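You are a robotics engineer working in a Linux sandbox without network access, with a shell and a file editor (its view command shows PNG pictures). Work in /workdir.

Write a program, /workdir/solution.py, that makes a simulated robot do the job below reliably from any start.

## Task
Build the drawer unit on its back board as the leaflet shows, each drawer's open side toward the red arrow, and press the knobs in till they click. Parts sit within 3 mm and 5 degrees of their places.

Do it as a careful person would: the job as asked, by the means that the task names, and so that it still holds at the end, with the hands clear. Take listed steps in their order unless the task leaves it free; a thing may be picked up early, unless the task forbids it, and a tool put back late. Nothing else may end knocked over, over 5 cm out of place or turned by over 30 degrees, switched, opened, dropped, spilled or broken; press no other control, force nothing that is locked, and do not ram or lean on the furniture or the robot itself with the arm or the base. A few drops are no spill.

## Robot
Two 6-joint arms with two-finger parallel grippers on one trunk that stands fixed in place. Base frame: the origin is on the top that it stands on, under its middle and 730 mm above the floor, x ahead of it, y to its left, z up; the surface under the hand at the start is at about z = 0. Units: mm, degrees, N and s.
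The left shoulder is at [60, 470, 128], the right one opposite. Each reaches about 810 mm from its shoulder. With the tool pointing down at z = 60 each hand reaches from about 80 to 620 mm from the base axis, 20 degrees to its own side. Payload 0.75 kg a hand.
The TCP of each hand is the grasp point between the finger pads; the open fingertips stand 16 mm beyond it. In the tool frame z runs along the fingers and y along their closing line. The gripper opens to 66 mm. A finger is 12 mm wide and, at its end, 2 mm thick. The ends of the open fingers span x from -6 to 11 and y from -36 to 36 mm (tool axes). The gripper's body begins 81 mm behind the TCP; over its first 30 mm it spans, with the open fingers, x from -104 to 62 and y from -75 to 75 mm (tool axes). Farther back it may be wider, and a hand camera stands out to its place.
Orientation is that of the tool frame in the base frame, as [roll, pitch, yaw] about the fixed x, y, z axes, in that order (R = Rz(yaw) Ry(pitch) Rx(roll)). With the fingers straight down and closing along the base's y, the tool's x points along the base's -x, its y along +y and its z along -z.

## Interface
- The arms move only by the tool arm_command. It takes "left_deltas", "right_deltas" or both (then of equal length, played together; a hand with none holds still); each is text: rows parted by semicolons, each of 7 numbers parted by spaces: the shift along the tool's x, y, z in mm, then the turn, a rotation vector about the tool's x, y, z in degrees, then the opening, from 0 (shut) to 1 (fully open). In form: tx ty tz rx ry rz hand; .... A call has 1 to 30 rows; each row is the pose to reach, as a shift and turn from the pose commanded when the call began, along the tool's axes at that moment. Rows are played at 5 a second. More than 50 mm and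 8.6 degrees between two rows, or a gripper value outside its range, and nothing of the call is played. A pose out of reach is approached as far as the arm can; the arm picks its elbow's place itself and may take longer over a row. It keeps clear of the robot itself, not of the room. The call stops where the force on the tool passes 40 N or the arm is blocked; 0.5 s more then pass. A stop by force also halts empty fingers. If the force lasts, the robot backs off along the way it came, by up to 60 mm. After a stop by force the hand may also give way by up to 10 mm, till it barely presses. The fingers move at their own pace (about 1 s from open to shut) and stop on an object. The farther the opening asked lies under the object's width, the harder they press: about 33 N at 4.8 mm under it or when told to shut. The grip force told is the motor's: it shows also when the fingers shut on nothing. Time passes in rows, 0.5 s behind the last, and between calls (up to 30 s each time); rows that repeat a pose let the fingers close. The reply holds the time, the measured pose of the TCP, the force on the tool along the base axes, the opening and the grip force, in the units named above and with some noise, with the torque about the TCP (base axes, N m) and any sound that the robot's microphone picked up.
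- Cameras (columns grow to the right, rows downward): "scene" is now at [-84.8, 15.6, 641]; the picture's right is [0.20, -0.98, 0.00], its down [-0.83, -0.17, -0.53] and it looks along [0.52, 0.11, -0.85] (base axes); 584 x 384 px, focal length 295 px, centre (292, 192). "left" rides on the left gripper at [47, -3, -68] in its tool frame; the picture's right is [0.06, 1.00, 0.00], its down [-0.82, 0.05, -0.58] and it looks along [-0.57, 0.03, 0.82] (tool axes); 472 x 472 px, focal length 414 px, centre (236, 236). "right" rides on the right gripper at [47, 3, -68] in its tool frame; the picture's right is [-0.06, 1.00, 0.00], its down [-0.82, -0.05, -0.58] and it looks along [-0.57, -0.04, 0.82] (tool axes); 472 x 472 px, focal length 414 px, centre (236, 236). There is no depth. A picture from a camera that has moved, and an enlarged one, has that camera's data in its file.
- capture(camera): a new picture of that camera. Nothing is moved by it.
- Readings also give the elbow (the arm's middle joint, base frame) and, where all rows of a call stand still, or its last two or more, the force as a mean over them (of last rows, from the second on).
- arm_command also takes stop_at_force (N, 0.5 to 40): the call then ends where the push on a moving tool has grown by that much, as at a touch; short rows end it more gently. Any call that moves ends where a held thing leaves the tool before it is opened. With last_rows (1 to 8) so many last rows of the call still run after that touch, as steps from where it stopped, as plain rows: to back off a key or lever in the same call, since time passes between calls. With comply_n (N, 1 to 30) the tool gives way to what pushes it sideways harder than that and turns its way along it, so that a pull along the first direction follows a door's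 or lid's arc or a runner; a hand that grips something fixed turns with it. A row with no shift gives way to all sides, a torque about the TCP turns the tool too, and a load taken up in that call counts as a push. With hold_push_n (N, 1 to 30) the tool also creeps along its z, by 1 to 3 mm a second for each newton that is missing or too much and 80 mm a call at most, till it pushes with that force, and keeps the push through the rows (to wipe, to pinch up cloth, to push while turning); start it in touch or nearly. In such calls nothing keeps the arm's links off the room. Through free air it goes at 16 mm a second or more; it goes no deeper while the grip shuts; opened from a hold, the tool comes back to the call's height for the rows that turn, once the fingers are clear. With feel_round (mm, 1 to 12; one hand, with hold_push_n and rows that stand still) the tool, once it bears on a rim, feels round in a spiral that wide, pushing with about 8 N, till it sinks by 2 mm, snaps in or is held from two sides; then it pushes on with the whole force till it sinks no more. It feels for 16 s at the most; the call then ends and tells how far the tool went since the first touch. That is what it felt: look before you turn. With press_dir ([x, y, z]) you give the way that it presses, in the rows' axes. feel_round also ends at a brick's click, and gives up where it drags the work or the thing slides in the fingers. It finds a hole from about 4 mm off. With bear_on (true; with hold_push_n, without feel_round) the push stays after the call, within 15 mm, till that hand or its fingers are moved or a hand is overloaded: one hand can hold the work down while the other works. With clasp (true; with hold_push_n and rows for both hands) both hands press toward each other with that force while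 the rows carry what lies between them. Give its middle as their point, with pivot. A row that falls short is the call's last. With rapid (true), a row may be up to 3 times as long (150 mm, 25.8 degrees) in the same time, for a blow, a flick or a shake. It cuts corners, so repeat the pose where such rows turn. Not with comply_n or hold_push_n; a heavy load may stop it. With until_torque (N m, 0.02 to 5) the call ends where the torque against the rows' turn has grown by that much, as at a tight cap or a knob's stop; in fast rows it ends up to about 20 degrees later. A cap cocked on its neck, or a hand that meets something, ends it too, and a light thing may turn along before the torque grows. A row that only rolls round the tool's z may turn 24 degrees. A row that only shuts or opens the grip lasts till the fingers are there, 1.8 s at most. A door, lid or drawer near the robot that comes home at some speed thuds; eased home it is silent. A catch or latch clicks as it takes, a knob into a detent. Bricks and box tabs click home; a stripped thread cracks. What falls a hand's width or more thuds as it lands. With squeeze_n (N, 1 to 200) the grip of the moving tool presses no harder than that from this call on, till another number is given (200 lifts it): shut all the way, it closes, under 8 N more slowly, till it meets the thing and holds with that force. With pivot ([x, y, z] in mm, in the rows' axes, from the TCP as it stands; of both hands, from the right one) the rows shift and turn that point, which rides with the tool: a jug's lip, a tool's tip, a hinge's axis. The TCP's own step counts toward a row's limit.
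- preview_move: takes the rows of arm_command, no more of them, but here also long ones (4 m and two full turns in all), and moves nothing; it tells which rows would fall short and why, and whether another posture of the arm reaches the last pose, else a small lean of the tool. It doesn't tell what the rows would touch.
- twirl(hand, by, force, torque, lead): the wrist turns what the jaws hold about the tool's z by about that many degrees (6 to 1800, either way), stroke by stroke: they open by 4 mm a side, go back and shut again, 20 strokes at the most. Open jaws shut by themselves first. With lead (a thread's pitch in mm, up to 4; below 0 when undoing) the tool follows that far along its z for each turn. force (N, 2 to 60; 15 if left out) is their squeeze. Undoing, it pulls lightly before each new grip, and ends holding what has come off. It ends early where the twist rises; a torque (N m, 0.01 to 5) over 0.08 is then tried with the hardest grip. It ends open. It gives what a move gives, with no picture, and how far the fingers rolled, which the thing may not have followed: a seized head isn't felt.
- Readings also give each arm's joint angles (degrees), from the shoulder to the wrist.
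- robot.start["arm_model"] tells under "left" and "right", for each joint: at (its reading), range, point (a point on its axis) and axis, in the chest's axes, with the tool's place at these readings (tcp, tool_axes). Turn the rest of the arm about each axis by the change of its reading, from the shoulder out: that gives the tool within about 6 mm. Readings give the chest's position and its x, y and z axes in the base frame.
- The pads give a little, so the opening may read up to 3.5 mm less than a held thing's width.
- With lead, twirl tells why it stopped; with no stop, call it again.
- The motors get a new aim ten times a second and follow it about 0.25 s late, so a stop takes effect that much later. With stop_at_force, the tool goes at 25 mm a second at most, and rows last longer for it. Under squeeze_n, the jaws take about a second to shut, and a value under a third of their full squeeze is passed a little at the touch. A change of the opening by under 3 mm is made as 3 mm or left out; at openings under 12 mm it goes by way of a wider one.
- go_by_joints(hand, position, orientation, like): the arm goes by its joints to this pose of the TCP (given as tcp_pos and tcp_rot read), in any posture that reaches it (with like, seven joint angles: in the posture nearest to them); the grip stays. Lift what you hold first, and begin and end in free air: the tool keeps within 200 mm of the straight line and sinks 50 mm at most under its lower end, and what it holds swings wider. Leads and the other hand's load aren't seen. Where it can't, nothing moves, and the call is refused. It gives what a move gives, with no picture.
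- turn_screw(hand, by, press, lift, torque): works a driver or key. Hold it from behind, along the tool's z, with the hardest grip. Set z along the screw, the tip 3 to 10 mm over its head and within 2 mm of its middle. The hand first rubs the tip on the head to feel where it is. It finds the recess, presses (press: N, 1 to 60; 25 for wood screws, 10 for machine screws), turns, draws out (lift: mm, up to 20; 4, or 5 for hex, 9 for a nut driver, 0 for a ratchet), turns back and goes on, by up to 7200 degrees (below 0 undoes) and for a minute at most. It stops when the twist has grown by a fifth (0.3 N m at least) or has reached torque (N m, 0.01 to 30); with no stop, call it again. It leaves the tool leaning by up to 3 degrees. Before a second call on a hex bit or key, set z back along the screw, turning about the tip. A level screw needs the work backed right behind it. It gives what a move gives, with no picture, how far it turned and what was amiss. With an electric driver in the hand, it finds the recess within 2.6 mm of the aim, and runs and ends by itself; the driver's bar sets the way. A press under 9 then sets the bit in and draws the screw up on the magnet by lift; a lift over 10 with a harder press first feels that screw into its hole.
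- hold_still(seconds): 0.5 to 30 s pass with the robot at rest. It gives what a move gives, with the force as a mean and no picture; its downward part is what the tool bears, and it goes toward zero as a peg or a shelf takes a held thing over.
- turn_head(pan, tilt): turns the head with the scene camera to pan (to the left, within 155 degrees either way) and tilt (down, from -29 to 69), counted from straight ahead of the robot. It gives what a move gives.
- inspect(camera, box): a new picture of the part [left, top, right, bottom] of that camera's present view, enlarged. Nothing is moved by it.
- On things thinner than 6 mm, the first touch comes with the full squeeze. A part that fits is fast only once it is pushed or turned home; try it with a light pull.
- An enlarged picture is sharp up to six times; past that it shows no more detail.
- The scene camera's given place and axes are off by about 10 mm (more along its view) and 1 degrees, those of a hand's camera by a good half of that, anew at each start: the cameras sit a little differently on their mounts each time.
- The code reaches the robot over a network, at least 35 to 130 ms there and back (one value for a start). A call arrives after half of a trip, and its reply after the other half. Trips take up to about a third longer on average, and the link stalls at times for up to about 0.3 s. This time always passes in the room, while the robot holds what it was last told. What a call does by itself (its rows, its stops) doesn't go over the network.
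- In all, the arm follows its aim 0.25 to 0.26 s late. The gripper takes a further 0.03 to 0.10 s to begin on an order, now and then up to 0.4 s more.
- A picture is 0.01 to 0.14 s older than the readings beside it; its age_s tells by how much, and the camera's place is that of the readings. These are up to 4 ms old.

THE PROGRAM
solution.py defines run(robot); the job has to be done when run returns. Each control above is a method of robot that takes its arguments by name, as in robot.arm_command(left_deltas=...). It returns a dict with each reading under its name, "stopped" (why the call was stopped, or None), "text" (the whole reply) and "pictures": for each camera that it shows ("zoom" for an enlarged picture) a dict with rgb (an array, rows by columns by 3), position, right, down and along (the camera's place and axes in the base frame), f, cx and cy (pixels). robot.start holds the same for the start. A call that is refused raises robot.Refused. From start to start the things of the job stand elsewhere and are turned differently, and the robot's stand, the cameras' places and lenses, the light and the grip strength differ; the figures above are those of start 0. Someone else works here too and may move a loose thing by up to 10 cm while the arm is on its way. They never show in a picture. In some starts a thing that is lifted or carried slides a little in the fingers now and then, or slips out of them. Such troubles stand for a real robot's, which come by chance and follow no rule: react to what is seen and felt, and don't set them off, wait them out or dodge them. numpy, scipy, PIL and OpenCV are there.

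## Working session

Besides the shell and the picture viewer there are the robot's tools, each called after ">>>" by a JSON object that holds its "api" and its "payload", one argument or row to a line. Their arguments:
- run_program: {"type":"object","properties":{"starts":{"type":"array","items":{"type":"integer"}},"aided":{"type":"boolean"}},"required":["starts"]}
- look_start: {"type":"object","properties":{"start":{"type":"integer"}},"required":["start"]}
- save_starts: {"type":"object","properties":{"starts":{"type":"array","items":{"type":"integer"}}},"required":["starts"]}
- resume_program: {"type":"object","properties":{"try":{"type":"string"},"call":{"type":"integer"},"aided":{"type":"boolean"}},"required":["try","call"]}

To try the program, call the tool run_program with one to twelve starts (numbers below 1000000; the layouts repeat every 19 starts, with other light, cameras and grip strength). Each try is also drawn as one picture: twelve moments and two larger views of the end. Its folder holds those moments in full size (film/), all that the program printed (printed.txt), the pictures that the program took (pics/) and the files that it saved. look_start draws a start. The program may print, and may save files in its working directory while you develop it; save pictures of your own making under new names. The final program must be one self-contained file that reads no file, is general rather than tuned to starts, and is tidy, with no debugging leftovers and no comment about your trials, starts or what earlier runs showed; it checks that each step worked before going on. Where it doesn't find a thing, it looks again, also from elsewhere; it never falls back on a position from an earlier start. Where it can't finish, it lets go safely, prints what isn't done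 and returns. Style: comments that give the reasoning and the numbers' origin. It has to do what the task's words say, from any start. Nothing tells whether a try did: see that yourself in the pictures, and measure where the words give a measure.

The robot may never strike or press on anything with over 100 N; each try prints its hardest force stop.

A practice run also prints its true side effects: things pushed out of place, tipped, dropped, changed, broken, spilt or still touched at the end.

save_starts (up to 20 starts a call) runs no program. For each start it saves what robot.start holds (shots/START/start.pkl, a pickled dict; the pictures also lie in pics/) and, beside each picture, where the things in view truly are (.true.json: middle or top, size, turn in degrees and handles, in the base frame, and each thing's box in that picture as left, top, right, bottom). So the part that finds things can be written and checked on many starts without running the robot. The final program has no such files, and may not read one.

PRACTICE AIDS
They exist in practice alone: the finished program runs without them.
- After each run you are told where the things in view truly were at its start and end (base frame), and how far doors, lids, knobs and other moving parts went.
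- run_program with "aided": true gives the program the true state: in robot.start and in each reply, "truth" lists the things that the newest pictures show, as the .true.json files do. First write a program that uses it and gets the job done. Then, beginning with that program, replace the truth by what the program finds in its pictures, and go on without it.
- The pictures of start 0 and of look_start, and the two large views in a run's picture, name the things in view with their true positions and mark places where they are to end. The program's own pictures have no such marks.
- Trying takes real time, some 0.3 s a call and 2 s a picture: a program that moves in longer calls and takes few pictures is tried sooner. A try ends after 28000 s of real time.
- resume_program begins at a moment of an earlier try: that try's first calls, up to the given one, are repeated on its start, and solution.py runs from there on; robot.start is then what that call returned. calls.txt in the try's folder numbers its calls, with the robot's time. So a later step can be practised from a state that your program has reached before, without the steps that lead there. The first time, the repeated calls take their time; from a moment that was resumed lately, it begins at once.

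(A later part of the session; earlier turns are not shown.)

```bash
cd /workdir && ls && wc -l src/* && cat build.sh && cat exp.py
```

```text
__pycache__
build.sh
cal0.py
devlib.py
devrec.py
dv.py
exp.py
exp1.py
exp_m.py
meas.py
mont.py
pfit.py
pics
rp.sh
runs
shots
solution.py
src
srv0.py
srv1.py
srv2.py
start0
summ.py
t.py
t1.py
t2.py
t3.py
t4.py
t5.py
t6.py
tmp
tw.py
vis0.py
   67 src/a_geom.py
  195 src/b_shapes.py
  230 src/c_vision.py
  209 src/d_arm.py
  223 src/e_rig.py
   70 src/f_find.py
   77 src/g_kinds.py
  282 src/h_job.py
 1353 total
#!/bin/bash
# build.sh [exp.py]: with an argument, a development build
cd /workdir
if [ -n "$1" ]; then cat src/[a-y]_*.py devrec.py "$1" > solution.py; else cat src/[a-z]_*.py > solution.py; fi
python3 -m py_compile solution.py && wc -l solution.py
def go(robot):
    job=Job(robot); job.prepare(); checkpoint(robot,'ready',job)
    for k,(name,places) in enumerate(BOARD_PLACES):
        job.add_board(name,places); checkpoint(robot,'b%d'%k,job)
    job.park(job.left); job.scene_view(apply(job.unit.T,job.unit.shape.corners()))
```

```bash
cd /workdir && cat src/a_geom.py src/b_shapes.py
```

```text
from functools import lru_cache

import numpy as np
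import cv2
from scipy.ndimage import gaussian_filter1d
from scipy.optimize import least_squares
from scipy.spatial.transform import Rotation

# ---------------------------------------------------------------- poses
# A pose is a 4 x 4 matrix; lengths are in mm, angles in degrees.


def pose(position=(0, 0, 0), rotation=np.eye(3)):
    T = np.eye(4)
    T[:3, :3], T[:3, 3] = rotation, position
    return T


def shift(x=0.0, y=0.0, z=0.0):
    return pose((x, y, z))


def turn(x=0.0, y=0.0, z=0.0):
    """The pose of a rotation vector."""
    return pose(rotation=cv2.Rodrigues(np.radians([x, y, z]))[0])


def inv(T):
    return pose(-T[:3, :3].T @ T[:3, 3], T[:3, :3].T)


def apply(T, points):
    return np.asarray(points, float) @ T[:3, :3].T + T[:3, 3]


def to_step(T):
    """Shift and rotation vector of a pose, as six numbers."""
    return np.r_[T[:3, 3], Rotation.from_matrix(T[:3, :3]).as_rotvec(degrees=True)]


def from_step(step):
    return shift(*step[:3]) @ turn(*step[3:])


def unit(v):
    v = np.asarray(v, float)
    return v / np.maximum(np.linalg.norm(v, axis=-1, keepdims=True), 1e-12)


def wrap(angle):
    return (angle + 180.0) % 360.0 - 180.0


def heading(T):
    return np.degrees(np.arctan2(T[1, 0], T[0, 0]))


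def lean(T):
    """How far the z axis of a pose stands off the vertical."""
    return np.degrees(np.arccos(np.clip(T[2, 2], -1, 1)))


def flat(x, y, yaw, z=0.0):
    return shift(x, y, z) @ turn(z=yaw)


DOWN = turn(y=180)      # the tool pointing down, its camera looking along the base's x


# ---------------------------------------------------------------- the kit's shapes
class Shape:
    """The edges that a camera can see of a thing, and boxes that stand for its bulk."""

    def __init__(self):
        self.samples = np.zeros((0, 13))    # point, direction, the two faces' normals, rounding (-1: smooth)
        self.boxes = []

    def edge(self, a, b, first, second, rounding=0.0, margin=1.2, spacing=1.5):
        a, b = np.array(a, float), np.array(b, float)
        length = np.linalg.norm(b - a)
        margin = min(margin, 0.35 * length)
        along = np.linspace(margin, length - margin, max(2, int(length / spacing)))
        rest = np.r_[unit(b - a), first, second, rounding]
        rows = np.c_[a + along[:, None] * rest[:3], np.tile(rest, (len(along), 1))]
        self.samples = np.r_[self.samples, rows]
        return self

    def prism(self, outline, low, high, frame=np.eye(4), rounding=0.0):
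        """The edges of an anticlockwise outline, drawn out along the frame's z."""
        corners = np.array(outline, float)
        sides = unit(np.roll(corners, -1, 0) - corners)
        normals = np.c_[sides[:, 1], -sides[:, 0], 0 * sides[:, 0]] @ frame[:3, :3].T
        for i, (a, b) in enumerate(zip(corners, np.roll(corners, -1, 0))):
            for z, up in ((low, -1), (high, 1)):
                self.edge(apply(frame, [*a, z]), apply(frame, [*b, z]), normals[i], up * frame[:3, 2], rounding)
            if sides[i - 1, 0] * sides[i, 1] > sides[i - 1, 1] * sides[i, 0]:       # an outer corner
                self.edge(apply(frame, [*a, low]), apply(frame, [*a, high]), normals[i - 1], normals[i], rounding)
        return self

    def mark(self, outline, z):
        """A figure that is painted on a face that looks up."""
        for a, b in zip(outline, outline[1:] + outline[:1]):
            self.edge([*a, z], [*b, z], UP, UP, margin=0.8, spacing=1.0)
        return self

    def ring(self, x, y, z, radius, count=24):
        angles = np.radians(np.arange(count) * 360 / count)
        out, zero = np.c_[np.cos(angles), np.sin(angles), 0 * angles], np.zeros((count, 1))
        rows = np.c_[[x, y, z] + radius * out, np.cross(UP, out), zero + UP, zero + UP, zero]
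        self.samples = np.r_[self.samples, rows]
        return self

    def lathe(self, profile, count=36):
        """A body turned about z from (radius, z) corners. Its lengthwise edges count only as outlines."""
        corners = np.array(profile, float)
        sides = unit(np.diff(corners, axis=0))
        normals = np.r_[[-UP], np.c_[sides[:, 1], 0 * sides[:, 1], -sides[:, 0]], [UP]]
        points = np.c_[corners[:, 0], 0 * corners[:, 0], corners[:, 1]]
        section, before, after = Shape(), turn(z=-180 / count), turn(z=180 / count)
        for k, point in enumerate(points):
            if k and sides[k - 1, 1] > 0:
                section.edge(points[k - 1], point, apply(before, normals[k]), apply(after, normals[k]), -1, 0.5, 0.8)
            if np.cross(normals[k + 1], normals[k])[1] > 0:     # an outer corner
                section.samples = np.r_[section.samples, [[*point, 0, 1, 0, *normals[k], *normals[k + 1], 0]]]
        for k in range(count):
            turned = apply(turn(z=k * 360 / count), section.samples[:, :12].reshape(-1, 3)).reshape(-1, 12)
            self.samples = np.r_[self.samples, np.c_[turned, section.samples[:, 12]]]
        return self

    def box(self, low, high):
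        self.boxes.append(np.sort(np.array([low, high], float), axis=0))
        return self

    def block(self, x, y, low, high):
        return self.prism(rectangle(x, y), low, high, rounding=0.6).box([-x, -y, low], [x, y, high])

    def add(self, shape, T=np.eye(4)):
        """Takes in a shape that stands square to this one."""
        directions = (shape.samples[:, 3:12].reshape(-1, 3) @ T[:3, :3].T).reshape(-1, 9)
        self.samples = np.r_[self.samples, np.c_[apply(T, shape.samples[:, :3]), directions, shape.samples[:, 12]]]
        for box in shape.boxes:
            self.box(*apply(T, box))
        return self

    def corners(self):
        return np.array([[box[i, 0], box[j, 1], box[k, 2]] for box in self.boxes for i, j, k in np.ndindex(2, 2, 2)])

    @lru_cache(maxsize=None)
    def cloud(self, spacing=12.0):
        """Points all over the boxes' faces."""
        points = []
        for low, high in self.boxes:
            counts = np.ceil((high - low) / spacing).astype(int)
            grid = np.indices(counts + 1).reshape(3, -1).T / counts
            points.append(low + (high - low) * grid[((grid == 0) | (grid == 1)).any(1)])
        return np.concatenate(points)


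def rectangle(x, y, middle=(0, 0)):
    return [(middle[0] + i * x, middle[1] + j * y) for i, j in ((-1, -1), (1, -1), (1, 1), (-1, 1))]


UP = np.array([0.0, 0.0, 1.0])

# All sizes were measured on the kit's parts in enlarged pictures. The unit's frame lies on the back
# board's upper face, in the middle between the grooves: x along the cross boards, y toward the arrow.
BACK_THICK, GROOVE_DEPTH, WALL_TOP = 18.0, 8.0, 75.0
SIDE_X, CROSS_Y, DIVIDER_X = 99.0, 57.0, 32.0
PLAY = 0.25             # on each side of a board in its groove


def back_board_shape():
    shape = Shape().prism(rectangle(115, 92.5, (0, 12.5)), -BACK_THICK, 0, rounding=0.6)
    inner, outer, end = SIDE_X - 6 - PLAY, SIDE_X + 6 + PLAY, 71 + PLAY
    near, far = CROSS_Y - 6 - PLAY, CROSS_Y + 6 + PLAY
    for s in (1, -1):
        shape.edge([s * outer, -end, 0], [s * outer, end, 0], UP, [-s, 0, 0])
        shape.edge([s * inner, -near, 0], [s * inner, near, 0], UP, [s, 0, 0])
        shape.edge([-inner, s * near, 0], [inner, s * near, 0], UP, [0, s, 0])
        shape.edge([-inner, s * far, 0], [inner, s * far, 0], UP, [0, -s, 0])
        for t in (1, -1):
            shape.edge([s * inner, t * end, 0], [s * outer, t * end, 0], UP, [0, -t, 0])
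            shape.edge([s * inner, t * far, 0], [s * inner, t * end, 0], UP, [s, 0, 0])
        shape.box([s * outer, -80, -GROOVE_DEPTH], [s * 115, 105, 0])
        shape.box([-inner, s * far, -GROOVE_DEPTH], [inner, s * end, 0])
    shape.box([-115, end, -GROOVE_DEPTH], [115, 105, 0]).box([-115, -80, -GROOVE_DEPTH], [115, -end, 0])
    shape.box([-inner, -near, -GROOVE_DEPTH], [inner, near, 0])
    shape.box([-115, -80, -BACK_THICK], [115, 105, -GROOVE_DEPTH])
    return shape.mark([(-17.3, 76.5), (17.3, 76.5), (0, 97.7)], 0)


# A board's frame lies in the middle of its lower edge: x along it, z up, its grooves on the side of +y.
def grooved_shape(length, grooves):
    outline = [(-length / 2, -6), (length / 2, -6), (length / 2, 6)]
    for middle, width in sorted(grooves, reverse=True):
        a, b = middle + width / 2 + PLAY, middle - width / 2 - PLAY
        outline += [(a, 6), (a, 2.25), (b, 2.25), (b, 6)]
    shape = Shape().prism(outline + [(-length / 2, 6)], 0, 83, rounding=0.6)
    ends = [p[0] for p in outline[2:] if p[1] == 6] + [-length / 2]
    for a, b in zip(ends[::2], ends[1::2]):
        shape.box([a, 2.25, 0], [b, 6, 83])
    return shape.box([-length / 2, -6, 0], [length / 2, 2.25, 83])


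def divider_shape(length, slots, from_top):
    """A 6 mm board with slots through half its height."""
    half, lower, upper, shape = length / 2, [], [], Shape()
    cuts = [x + s * (3 + PLAY) for x in slots for s in (-1, 1)]
    for a, b in zip(cuts[::2], cuts[1::2]):
        if from_top:
            upper = [(b, 75), (b, 37.25), (a, 37.25), (a, 75)] + upper
        else:
            lower += [(a, 0), (a, 37.75), (b, 37.75), (b, 0)]
    for a, b in zip([-half] + cuts[1::2], cuts[::2] + [half]):
        shape.box([a, -3, 0], [b, 3, 75])
    shape.box([-half, -3, 0 if from_top else 37.75], [half, 3, 37.25 if from_top else 75])
    outline = [(-half, 0)] + lower + [(half, 0), (half, 75)] + upper + [(-half, 75)]
    return shape.prism(outline, -3, 3, turn(x=90), rounding=0.6)


BACK_BOARD = back_board_shape()
SIDE_BOARD = grooved_shape(142, [(-CROSS_Y, 12), (0, 6), (CROSS_Y, 12)])
CROSS_BOARD = grooved_shape(193, [(-DIVIDER_X, 6), (DIVIDER_X, 6)])
LONG_DIVIDER = divider_shape(193, [-DIVIDER_X, DIVIDER_X], True)
SHORT_DIVIDER = divider_shape(109, [0], False)

# The rack holds the boards upright, 8 mm above the table and 41 mm apart.
RACK_ORDER = [("short divider", SHORT_DIVIDER)] * 2 + [("long divider", LONG_DIVIDER)] \
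    + [("cross board", CROSS_BOARD)] * 2 + [("side board", SIDE_BOARD)] * 2
RACK_PLACES = [flat(41 * (k - 3), 0, -90, 8) for k in range(7)]
RACK = Shape()
for (_, board), place in zip(RACK_ORDER, RACK_PLACES):
    RACK.add(board, place)

# A drawer stands on its back, with its front up; its label and its open side lie toward +y.
FRONT_LOW, FRONT_TOP, HOLE_Y = 75.5, 88.5, -5.0
DRAWER_FRONT = Shape().mark(rectangle(30.3, 25.3), FRONT_TOP).mark(rectangle(16.5, 4.05, (0, 16.65)), FRONT_TOP) \
    .ring(0, HOLE_Y, FRONT_TOP, 5.1)
DRAWER = Shape().block(28.5, 23.5, 0, FRONT_LOW).block(30.5, 25.5, FRONT_LOW, FRONT_TOP) \
    .mark(rectangle(16.5, 4.05, (0, 16.65)), FRONT_TOP).ring(0, HOLE_Y, FRONT_TOP, 5.1)

# A knob's frame lies at the tip of its 8 mm peg, z toward its head.
PEG, KNOB_TOP, KNOB_RADIUS = 8.0, 26.0, 9.0
KNOB = Shape().lathe([(3, 0), (4, 1), (4, 8), (6, 8), (5, 14), (8, 14), (9, 15), (9, 24), (7, 26)]) \
    .box([-6.3, -6.3, 15], [6.3, 6.3, 25]).box([-8.3, -3.4, 15], [8.3, 3.4, 25]).box([-3.4, -8.3, 15], [3.4, 8.3, 25]) \
    .box([-2.8, -2.8, 1], [2.8, 2.8, 15])
LYING = shift(z=KNOB_RADIUS) @ turn(y=-90) @ shift(z=-13)       # a knob on its side, its peg toward +x
STANDING = shift(z=10)                                          # a knob in the strip

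# What stands about: the knobs' strip, the tray of the kit next door, the leaflet and the cameras' pole.
STRIP = Shape().block(145, 16, 0, 17)
for k in range(6):
    STRIP.ring(50 * k - 125, 0, 17, 5.2)
TRAY = Shape().block(130, 55, 0, 23).box([-120, -45, 23], [120, 45, 42])
LEAFLET_LEAN = turn(y=30)
LEAFLET = Shape().prism(rectangle(0.5, 211, (0.5, 0)), 0, 305).box([0, -211, 0], [1, 211, 305])
POLE = Shape().box([-48, -48, 0], [48, 48, 20]).box([-25, -25, 0], [25, 25, 650])


class Thing:
    def __init__(self, name, shape, T):
        self.name, self.shape, self.T = name, shape, T
```

```bash
cd /workdir && cat src/c_vision.py src/d_arm.py
```

```text
# ---------------------------------------------------------------- fitting shapes to pictures
class View:
    """A picture and the pose of its camera (x to the right, y down, z along the view)."""

    def __init__(self, picture, T=None):
        self.rgb = np.ascontiguousarray(picture["rgb"][..., :3]).astype(np.float32)
        self.size = np.array(self.rgb.shape[1::-1])
        self.f, self.centre = picture["f"], np.array([picture["cx"], picture["cy"]])
        u, _, vt = np.linalg.svd(np.c_[picture["right"], picture["down"], picture["along"]])
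        self.given = pose(picture["position"], u @ vt)
        self.T = self.given if T is None else T
        self.maps = {}

    def pixels(self, local):
        return local[..., :2] / np.maximum(local[..., 2:], 1.0) * self.f + self.centre

    def project(self, points):
        return self.pixels(apply(inv(self.T), points))

    def on_level(self, pixel, z):
        """The point at height z that a pixel shows."""
        ray = self.T[:3, :3] @ np.r_[(np.asarray(pixel) - self.centre) / self.f, 1]
        return self.T[:3, 3] + ray * (z - self.T[2, 3]) / ray[2]

    def shows(self, pixels, margin=0.0):
        return ((pixels > margin) & (pixels < self.size - margin)).all(-1)

    def colours(self, pixels):
        at = (np.atleast_2d(pixels).reshape(-1, np.shape(pixels)[-2] if np.ndim(pixels) > 1 else 1, 2) - 0.5)
        at = at.astype(np.float32)
        found = cv2.remap(self.rgb, at[..., 0], at[..., 1], cv2.INTER_CUBIC, borderMode=cv2.BORDER_REPLICATE)
        return found.reshape(np.shape(pixels)[:-1] + (3,))

    def edge_maps(self, blur):
        """For 12 directions: near 1 on an edge across that direction, falling off within `blur` pixels."""
        if blur not in self.maps:
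            smooth = cv2.GaussianBlur(self.rgb, (0, 0), 0.8)
            gx, gy = (cv2.Sobel(smooth, cv2.CV_32F, i, 1 - i) / 8 for i in (1, 0))
            xx, xy, yy = (gx * gx).sum(2), (gx * gy).sum(2), (gy * gy).sum(2)
            strength, angle = np.sqrt(xx + yy), 0.5 * np.arctan2(2 * xy, xx - yy)
            strength = np.clip((strength - 3) / 12, 0, 1)       # grain stays under 3 levels a pixel
            maps = [strength * np.cos(angle - k * np.pi / 12) ** 16 for k in range(12)]
            self.maps[blur] = np.array([cv2.GaussianBlur(m.astype(np.float32), (0, 0), blur) for m in maps])
        return self.maps[blur]


def hidden(points, eye, things):
    """Which of the points lie behind a box of the things, as seen from the eye."""
    behind = np.zeros(len(points), bool)
    for thing in things:
        local = inv(thing.T)
        start = apply(local, points)
        step = apply(local, eye) - start
        step[abs(step) < 1e-9] = 1e-9
        boxes = np.reshape(thing.shape.boxes, (-1, 2, 1, 3))
        a, b = (boxes[:, 0] - start) / step, (boxes[:, 1] - start) / step
        behind |= (np.maximum(np.minimum(a, b).max(2), 0) < np.minimum(np.maximum(a, b).min(2), 1)).any(0)
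    return behind


def visible_edges(view, camera, shape, T, others=(), spacing=3.0):
    """Points and directions (in the shape's frame) of the edges that the camera sees of a shape at T."""
    relative = inv(camera) @ T
    eye = inv(relative)[:3, 3]
    point, along, first, second, rounding = np.split(shape.samples, [3, 6, 9, 12], axis=1)
    sight = unit(eye - point)
    facing = np.c_[(first * sight).sum(1), (second * sight).sum(1)]
    # A rounded edge shows where the line of sight grazes it, or, between two faces in view, at its middle.
    between = unit(first + second)
    grazing = unit(np.cross(along, sight))
    grazing *= np.sign((grazing * between).sum(1, keepdims=True))
    outline = facing.min(1, keepdims=True) < 0
    seen = point + np.maximum(rounding, 0) * (np.where(outline, grazing, between) - first - second)
    local = apply(relative, seen)
    keep = np.where(rounding < 0, outline & (facing.max(1, keepdims=True) > 0), facing.max(1, keepdims=True) > 0.04)[:, 0]
    keep &= (local[:, 2] > 15) & view.shows(view.pixels(local), 4)
    keep &= np.linalg.norm(np.cross(along, sight), axis=1) > 0.15
    index = np.flatnonzero(keep)
    cells = np.floor(view.pixels(local[index]) / spacing).astype(int)
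    index = index[np.unique(cells[:, 0] * 4096 + cells[:, 1], return_index=True)[1]]
    clear = apply(T, point[index] + 0.15 * between[index] + 0.3 * sight[index])
    index = index[~hidden(clear, camera[:3, 3], [Thing("", shape, T), *others])]
    return seen[index], along[index]


def image_normals(view, relative, points, along):
    pixels = view.pixels(apply(relative, points))
    tangent = unit(view.pixels(apply(relative, points + 0.1 * along)) - pixels)
    return pixels, np.c_[-tangent[:, 1], tangent[:, 0]]


def find_edges(view, pixels, normals, reach):
    """How far along each normal the nearest good edge lies, and its contrast (0 where there is none)."""
    if not len(pixels):
        return np.zeros((2, 0))
    steps = np.arange(-np.ceil(reach) - 2.5, np.ceil(reach) + 2.6, 0.5)
    line = pixels[:, None] + steps[:, None] * normals[:, None]
    sideways = np.c_[normals[:, 1], -normals[:, 0]][:, None]
    profile = sum(view.colours(line + k * sideways) for k in (-1.2, 0, 1.2)) / 3
    slope = np.linalg.norm(gaussian_filter1d(profile, 1.4, axis=1, order=1), axis=2) * 2
    peak = np.zeros(slope.shape, bool)
    peak[:, 1:-1] = (slope[:, 1:-1] >= slope[:, :-2]) & (slope[:, 1:-1] > slope[:, 2:])
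    merit = np.sqrt(slope) * peak * (abs(steps) <= reach) * np.exp(-0.5 * (steps / reach) ** 2)
    rows, best = np.arange(len(pixels)), np.clip(merit.argmax(1), 1, len(steps) - 2)
    before, top, after = (slope[rows, best + k] for k in (-1, 0, 1))
    offset = steps[best] + 0.25 * (before - after) / np.minimum(before - 2 * top + after, -1e-6)
    return offset, np.where((merit[rows, best] > 0) & (top > 6), top, 0.0)


class Fit:
    """Finds the numbers x that lay shapes on the edges in pictures.

    links: (view, shape, place, others), where place(x) gives the camera's and the shape's pose.
    spread: how far each number is expected to lie from 0.
    """

    def __init__(self, links, spread, reaches=(6, 4, 2.5, 1.5), start=None):
        self.links, self.spread = links, np.array(spread, float)
        self.x = np.zeros(len(spread)) if start is None else np.array(start, float)
        for reach in reaches:
            self.match(reach)
            for _ in range(3):
                self.improve(max(0.35, reach / 4))
        self.match(reaches[-1])
        misses = np.split(self.misses(self.x), np.cumsum([len(m[0]) for m in self.matches])[:-1])
        self.hits = np.array([(abs(miss) < 0.8).sum() for miss in misses])
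        self.share = self.hits.sum() / max(1, self.expected.sum())
        self.error = np.sqrt(np.diag(self.covariance))

    def match(self, reach):
        self.matches, self.expected = [], np.zeros(len(self.links), int)
        for k, (view, shape, place, others) in enumerate(self.links):
            camera, T = place(self.x)
            points, along = visible_edges(view, camera, shape, T, others)
            pixels, normals = image_normals(view, inv(camera) @ T, points, along)
            offset, contrast = find_edges(view, pixels, normals, reach)
            good = contrast > 0
            self.expected[k] = len(points)
            self.matches.append((points[good], (pixels + offset[:, None] * normals)[good], normals[good],
                                 np.minimum(contrast[good] / 25, 1.0)))

    def misses(self, x):
        result = []
        for (view, _, place, _), (points, pixels, normals, _) in zip(self.links, self.matches):
            camera, T = place(x)
            result.append(((view.pixels(apply(inv(camera) @ T, points)) - pixels) * normals).sum(1))
        return np.concatenate(result)

    def improve(self, tolerance):
        miss = self.misses(self.x)
        slopes = np.stack([(self.misses(self.x + 1e-3 * e) - miss) / 1e-3 for e in np.eye(len(self.x))], 1)
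        # Neighbouring points share their errors, so each counts as if it were good to 1.2 pixels only.
        weight = np.concatenate([m[3] for m in self.matches]) / (1 + (miss / tolerance) ** 2) / 1.2 ** 2
        self.covariance = np.linalg.inv((slopes.T * weight) @ slopes + np.diag(self.spread ** -2))
        self.x = self.x - self.covariance @ ((slopes.T * weight) @ miss + self.x / self.spread ** 2)


def edge_scores(view, relatives, points, along, blur):
    """The mean edge strength under a shape's points, for each of many poses in the camera's frame."""
    maps, relatives, scores = view.edge_maps(blur), np.asarray(relatives, np.float32), []
    ends = np.r_[np.c_[points, np.ones(len(points))], np.c_[along, np.zeros(len(points))]].T.astype(np.float32)
    for part in np.array_split(relatives, 1 + len(relatives) // 400):
        (x, dx), (y, dy), (z, dz) = (np.hsplit(part[:, k] @ ends, 2) for k in range(3))
        x, y = x / np.maximum(z, 1), y / np.maximum(z, 1)
        direction = (np.arctan2(dx - x * dz, y * dz - dy) * np.float32(12 / np.pi) + 24.5).astype(np.int32) % 12
        column, row = ((v * np.float32(view.f) + np.float32(c)).astype(np.int32) for v, c in zip((x, y), view.centre))
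        inside = (column > 0) & (column < view.size[0]) & (row > 0) & (row < view.size[1])
        scores.append((maps.take((direction * view.size[1] + row) * view.size[0] + column, mode="clip") * inside).mean(1))
    return np.concatenate(scores)


def search(view, shape, T, reach, yaws, step, count=1, apart=40.0):
    """The poses, shifted from T by up to reach along x and y and turned by the yaws, that best fall on edges."""
    offsets = np.mgrid[-reach[0]:reach[0] + 1:step, -reach[1]:reach[1] + 1:step, :1].reshape(3, -1).T
    offsets = offsets[view.shows(view.project(T[:3, 3] + offsets))]
    pixel = np.linalg.norm(T[:3, 3] - view.T[:3, 3]) / view.f
    blur = float(np.clip(round(0.6 * step / pixel), 1, 6))
    scores, turned = np.zeros((len(yaws), len(offsets))), [pose(T[:3, 3], (turn(z=yaw) @ T)[:3, :3]) for yaw in yaws]
    for k, each in enumerate(turned):
        points, along = visible_edges(view, view.T, shape, each, (), 2 * blur)
        relatives = np.tile(inv(view.T) @ each, (len(offsets), 1, 1))
        relatives[:, :3, 3] += offsets @ view.T[:3, :3]
        if len(points) and len(offsets):
            scores[k] = edge_scores(view, relatives, points[::1 + len(points) // 90], along[::1 + len(points) // 90], blur)
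    found = []
    while len(found) < count and scores.size and scores.max() > 0:
        k, best = np.unravel_index(scores.argmax(), scores.shape)
        found.append(shift(*offsets[best]) @ turned[k])
        scores[:, np.linalg.norm(offsets - offsets[best], axis=1) < apart] = 0
    return found


def slid(T, x, y, yaw):
    """A pose moved over the table, and turned about the vertical through its own origin."""
    return pose(T[:3, 3] + [x, y, 0], (turn(z=yaw) @ T)[:3, :3])


def settle(view, shape, T, others=(), reaches=(5, 3, 2, 1.5)):
    """Slides a shape over the table onto the edges near it; gives the share of its edges found, and its pose."""
    fit = Fit([(view, shape, lambda x: (view.T, slid(T, *x)), others)], [8, 8, 10], reaches)
    return fit.share * (fit.hits[0] >= 12), slid(T, *fit.x)


def aim_view(view, things, others, reach):
    """The camera poses, up to `reach` pixels off the view's own, from which the things' edges best fall on edges."""
    edges = [visible_edges(view, view.T, t.shape, t.T, [o for o in things + others if o is not t], 8) for t in things]
    points = np.concatenate([apply(t.T, e[0]) for t, e in zip(things, edges)])
    along = np.concatenate([e[1] @ t.T[:3, :3].T for t, e in zip(things, edges)])
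    if len(points) < 20:
        return []
    step, sparse = reach / 22, slice(None, None, 1 + len(points) // 200)
    # Turning the camera stands in for shifting it sideways, too; the roll and the distance are off in proportion.
    trials = np.mgrid[-22:23, -22:23, -3:4, -1:2].reshape(4, -1).T
    relatives = np.tile(np.eye(4), (len(trials), 1, 1))
    relatives[:, :3, :3] = Rotation.from_rotvec(trials[:, :3] * [1, 1, 3.5] * step / view.f).as_matrix()
    relatives[:, 2, 3] = trials[:, 3] * 3 * step
    relatives = relatives @ inv(view.T)
    scores, found = edge_scores(view, relatives, points[sparse], along[sparse], max(2.0, round(0.7 * step))), []
    for _ in range(3):
        found.append(inv(relatives[scores.argmax()]))
        scores[abs(trials - trials[scores.argmax()])[:, :2].max(1) < 3] = 0
    return found


def blobs(mask, least):
    """Middle, area and mask of each patch of a mask."""
    count, labels, stats, middles = cv2.connectedComponentsWithStats(mask.astype(np.uint8))
    return [(middles[i] + 0.5, stats[i, 4], labels == i) for i in range(1, count) if stats[i, 4] >= least]


# ---------------------------------------------------------------- one arm
JOINTS = [0, 1, 3, 4, 5, 6]         # of the seven readings, the third never moves
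# The joints' servo, measured by comparing commands with readings: degrees of give for each N m,
# degrees of sag for each N m of the arm's own weight, and the degrees by which friction holds a joint back.
GIVE = np.array([0.3, 0.46, 0.28, 1.1, 0.7, 4.0])
SAG = np.array([0.0, -0.175, -0.105, -1.0, -0.5, 0.0])
FRICTION = np.array([0.2, 0.9, 0.5, 0.22, 0.3, 0.33])
FULL_OPENING = 66.0
TIP = 16.0                          # the fingertips beyond the TCP
PAD = np.array([4.5, 0.0, TIP])     # the middle of their ends
WRIST = (0.0, 0.0, -199.7)          # where the wrist's axes meet, by the arm's model
FULL_STRETCH = 597.0                # shoulder to wrist: the links' 306 and 300 mm with the elbow still bent by 20 degrees


def finger_shape(opening):
    """The fingers' outlines as the hand's camera sees them, in the tool's frame (triangulated in its pictures)."""
    shape, to_camera = Shape(), unit([1, 0, -1])
    for s in (1, -1):
        def at(x, y, z):
            return [x, s * (y + opening / 2), z]
        shape.edge(at(10, 0, TIP), at(-1.1, -0.1, 15.8), to_camera, to_camera, spacing=0.5)
        shape.edge(at(-1.1, -0.1, 15.8), at(-17.45, 4.5, -30), to_camera, to_camera, spacing=1)
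        shape.edge(at(8.9, 1.44, TIP), at(15.76, 18.03, -20), to_camera, to_camera, spacing=0.6)
    return shape


@lru_cache(maxsize=None)
def hand_shape(opening, camera=False):
    """Boxes round the fingers, which widen toward their roots, and round the gripper's body."""
    shape = Shape()
    for s in (1, -1):
        for z in np.arange(TIP, -60, -6.0):
            back = TIP - z + 6
            shape.box([-1.5 - 0.36 * back, s * (opening / 2 + 0.09 * (back - 6)), z],
                      [10 + 0.2 * back, s * (opening / 2 + min(2 + 0.46 * back, 23)), z - 6])
    if camera:
        shape.box([25, -26, -56], [68, 26, -115])
    return shape.box([-25, -78, -62], [25, 78, -112]).box([-104, -35, -81], [25, 35, -190])


class Arm:
    """Knows where a hand truly is, and what to command to bring it somewhere."""

    def __init__(self, side, start):
        model, chest = start["arm_model"][side], np.array(start["chest position"])
        self.side = side
        self.zero, self.limits = np.array(model["at"])[JOINTS], np.array(model["range"])[JOINTS]
        self.points, self.axes = np.array(model["point"])[JOINTS] + chest, unit(np.array(model["axis"])[JOINTS])
        self.home = pose(model["tcp"] + chest, Rotation.from_matrix(np.array(model["tool_axes"]).T).as_matrix())
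        self.offsets = np.zeros(6)          # true joint angles less their readings
        self.base = np.eye(4)               # the robot in the frame of the things, which is the scene camera's reckoning
        self.trim = np.eye(4)               # the same, as the last picture showed it for the place where it was taken
        self.command, self.aim_opening, self.held = None, FULL_OPENING, None
        self.sightings, self.finger_fits, self.looked = [], [], False
        self.read(start, lost=True)
        self.given_mount = inv(self.reading) @ View(start["pictures"][side]).given
        self.mount = self.given_mount       # the camera in the tool's frame

    def chain(self, q):
        """The tool's pose, and a point and the axis of each joint."""
        R, p, points, axes = np.eye(3), np.zeros(3), [], []
        for point, axis, angle in zip(self.points, self.axes, np.radians(q - self.zero)):
            points.append(R @ point + p)
            axes.append(R @ axis)
            R = R @ cv2.Rodrigues(axis * angle)[0]
            p = points[-1] - R @ point
        return pose(p, R) @ self.home, np.array(points), np.array(axes)

    def toward(self, q, goal):
        """How the tool moves with the joints (base axes), and how far it is from a goal."""
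        T, points, axes = self.chain(q)
        twist = np.degrees(cv2.Rodrigues(goal[:3, :3] @ T[:3, :3].T)[0].ravel())
        return np.r_[np.radians(np.cross(axes, T[:3, 3] - points)).T, axes.T], np.r_[goal[:3, 3] - T[:3, 3], twist]

    def solve(self, goal, q, margin=4.0):
        """The joint readings near q at which the tool is truly at the goal, or None."""
        q, goal = q + self.offsets, inv(self.trim) @ goal
        for _ in range(25):
            slopes, miss = self.toward(q, goal)
            if abs(miss).max() < 0.003:
                q = q - self.offsets
                inside = (q > self.limits[:, 0] + margin).all() and (q < self.limits[:, 1] - margin).all()
                return q if inside else None
            step = np.linalg.solve(slopes.T @ slopes + 1e-5 * np.eye(6), slopes.T @ miss)
            q = q + step * min(1.0, 25 / abs(step).max())
        return None

    def stretch(self, goal):
        return np.linalg.norm(apply(goal, WRIST) - self.shoulder)

    def reach(self, goal):
        """Joint readings for a tool pose, with the elbow up and the wrist bent down; None if out of reach."""
        if self.stretch(goal) > FULL_STRETCH:
            return None
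        x, y, _ = apply(goal, WRIST) - self.shoulder
        q = np.array([self.axes[0, 2] * np.degrees(np.arctan2(y, x)), 10, 80, 0, 90, 0])
        q[5] = np.sign(self.axes[5] @ self.home[:3, 2]) * heading(inv(self.chain(q)[0]) @ goal)
        q = self.solve(goal, q, margin=-180)
        return None if q is None else self.solve(goal, np.r_[q[:5], wrap(q[5])])

    def sag(self, q):
        """What to add to a command so that the arm comes to rest at q under its own weight."""
        T, p, axes = self.chain(q)
        middles = [p[1] + 0.7 * (p[2] - p[1]), (p[2] + p[3]) / 2, (p[3] + p[4]) / 2, p[4], apply(T, [-10, 0, -115])]
        weights = np.array([7.7, 3.1, 4.0, 1.1, 5.9])       # N, as usual for an arm of this size
        moments = [axes[j] @ sum(np.cross(m - p[j], [0, 0, -w]) for m, w in zip(middles[max(j - 1, 0):],
                                                                              weights[max(j - 1, 0):]))
                   for j in range(6)]
        return SAG * np.array(moments) / 1000

    def read(self, reply, lost=False):
        """Takes in a reply. After a stop the robot's own commanded pose is lost and has to be reckoned anew."""
        key = self.side + "_"
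        self.reading = pose(reply[key + "tcp_pos"], Rotation.from_euler("xyz", reply[key + "tcp_rot"], True).as_matrix())
        self.force, self.opening = np.array(reply[key + "contact_force"]), reply[key + "grip_width"]
        # The joints are told to 0.1 degrees only; the tool's position, told to 0.1 mm, refines them.
        q = np.array(reply[key + "joint angles"])[JOINTS]
        slopes, miss = self.toward(q, self.reading)
        self.q = q + np.linalg.solve(slopes.T @ slopes + np.eye(6), slopes.T @ miss)
        # The force told is what the motors strain against, so it shows how far the command lies ahead.
        _, points, axes = self.chain(self.q)
        strain = (axes * (np.cross(points[4] - points, self.force) / 1000 + reply[key + "torque"])).sum(1)
        guess = self.chain(self.q + self.sag(self.q) - GIVE * strain)[0]
        self.guesses = 1 if lost else min(self.guesses + 1, 25)         # a running mean evens out their noise
        self.command = guess if lost else self.command @ from_step(to_step(inv(self.command) @ guess) / self.guesses)

    def tool_at(self, q):
        return self.trim @ self.chain(q + self.offsets)[0]

    @property
    def tool(self):
        return self.tool_at(self.q)

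    @property
    def shoulder(self):
        return apply(self.base, self.points[1])

    @property
    def hand(self):
        return Thing("hand", hand_shape(round(self.opening)), self.tool)

    @property
    def load(self):
        """The held thing where it is now."""
        return Thing(self.held.name, self.held.shape, self.tool @ self.held.T)

    def path(self, goals, q=None, pace=1.0, rows=1):
        """Joint readings, a row apart, along straight lines through the goals; None if out of reach."""
        q = self.q if q is None else q
        here, path = self.tool_at(q), []
        for goal in goals:
            shifting = goal[:3, 3] - here[:3, 3]
            turning = to_step(inv(here) @ goal)[3:]
            # Well inside the 50 mm and 8.6 degrees that a row may take, to leave room for easing in and out.
            count = max(rows, int(np.ceil(max(np.linalg.norm(shifting) / 36, np.linalg.norm(turning) / 6.2) / pace)))
            for k in range(1, count + 1):
                part = k / count - 0.2 * np.sin(2 * np.pi * k / count) / (2 * np.pi)
                last, q = q, self.solve(shift(*(part * shifting)) @ here @ turn(*(part * turning)), q)
                if q is None or abs(q - last).max() > 20:
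                    return None
                path.append(q)
            here = goal
        return path

    def swing(self, goal, hump):
        """A path by the joints to the readings `goal`; halfway the shoulder is drawn back by `hump` degrees."""
        def along(count):
            parts = np.arange(1, count + 1) / count
            parts = parts - 0.3 * np.sin(2 * np.pi * parts) / (2 * np.pi)
            return [self.q + s * (goal - self.q) + hump * np.sin(np.pi * s) * np.array([0, -1, 0, 0, 1, 0]) for s in parts]
        trial = along(12)
        return along(max(2, int(np.ceil(13 * max(self.row_share(a, b) for a, b in zip([self.q] + trial, trial))))))

    def row_share(self, a, b):
        """The step between two joint readings, in rows of the largest size allowed."""
        step = to_step(inv(self.chain(a)[0]) @ self.chain(b)[0])
        return max(np.linalg.norm(step[:3]) / 47, np.linalg.norm(step[3:]) / 8.2)

    def pressing_path(self, steps):
        """A path through (tool pose, force, its point, rows): the soft joints are sent as far ahead as gives that force."""
        q, ahead, path = self.q, np.zeros(6), []
        for goal, force, point, rows in steps:
            part = self.path([goal], q, rows=rows)
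            if part is None:
                return None
            q = part[-1]
            _, points, axes = self.chain(q + self.offsets)
            before, ahead = ahead, GIVE * (axes * np.cross(apply(inv(self.base), point) - points, force)).sum(1) / 1000
            path += [each + before + (ahead - before) * (k + 1) / len(part) for k, each in enumerate(part)]
        return path

    def aims(self, path, settle=True):
        """Joint commands for a path: each joint is led by its friction, then left without strain so as not to creep."""
        aims, lead, last = [], np.zeros(6), self.q + self.sag(self.q)
        for before, q in zip([self.q] + path, path):
            lead = np.clip(lead + (q - before) / 0.06, -1, 1)
            aim = q + self.sag(q) + FRICTION * lead
            aims += list(np.linspace(last, aim, 2 + int(self.row_share(last, aim) + (0 if aims else 0.3)))[1:])
            last = aim
        return aims + [last] * 3 + [path[-1] + self.sag(path[-1])] if settle else aims

    def rows(self, aims):
        """The text of rows for joint commands; the last of them becomes the commanded pose."""
        poses = [self.chain(aim)[0] for aim in aims]
        steps = [to_step(inv(self.command) @ T) for T in poses]
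        self.command = poses[-1]
        return ";".join(" ".join("%.3f" % v for v in [*step, self.aim_opening / FULL_OPENING]) for step in steps)
```

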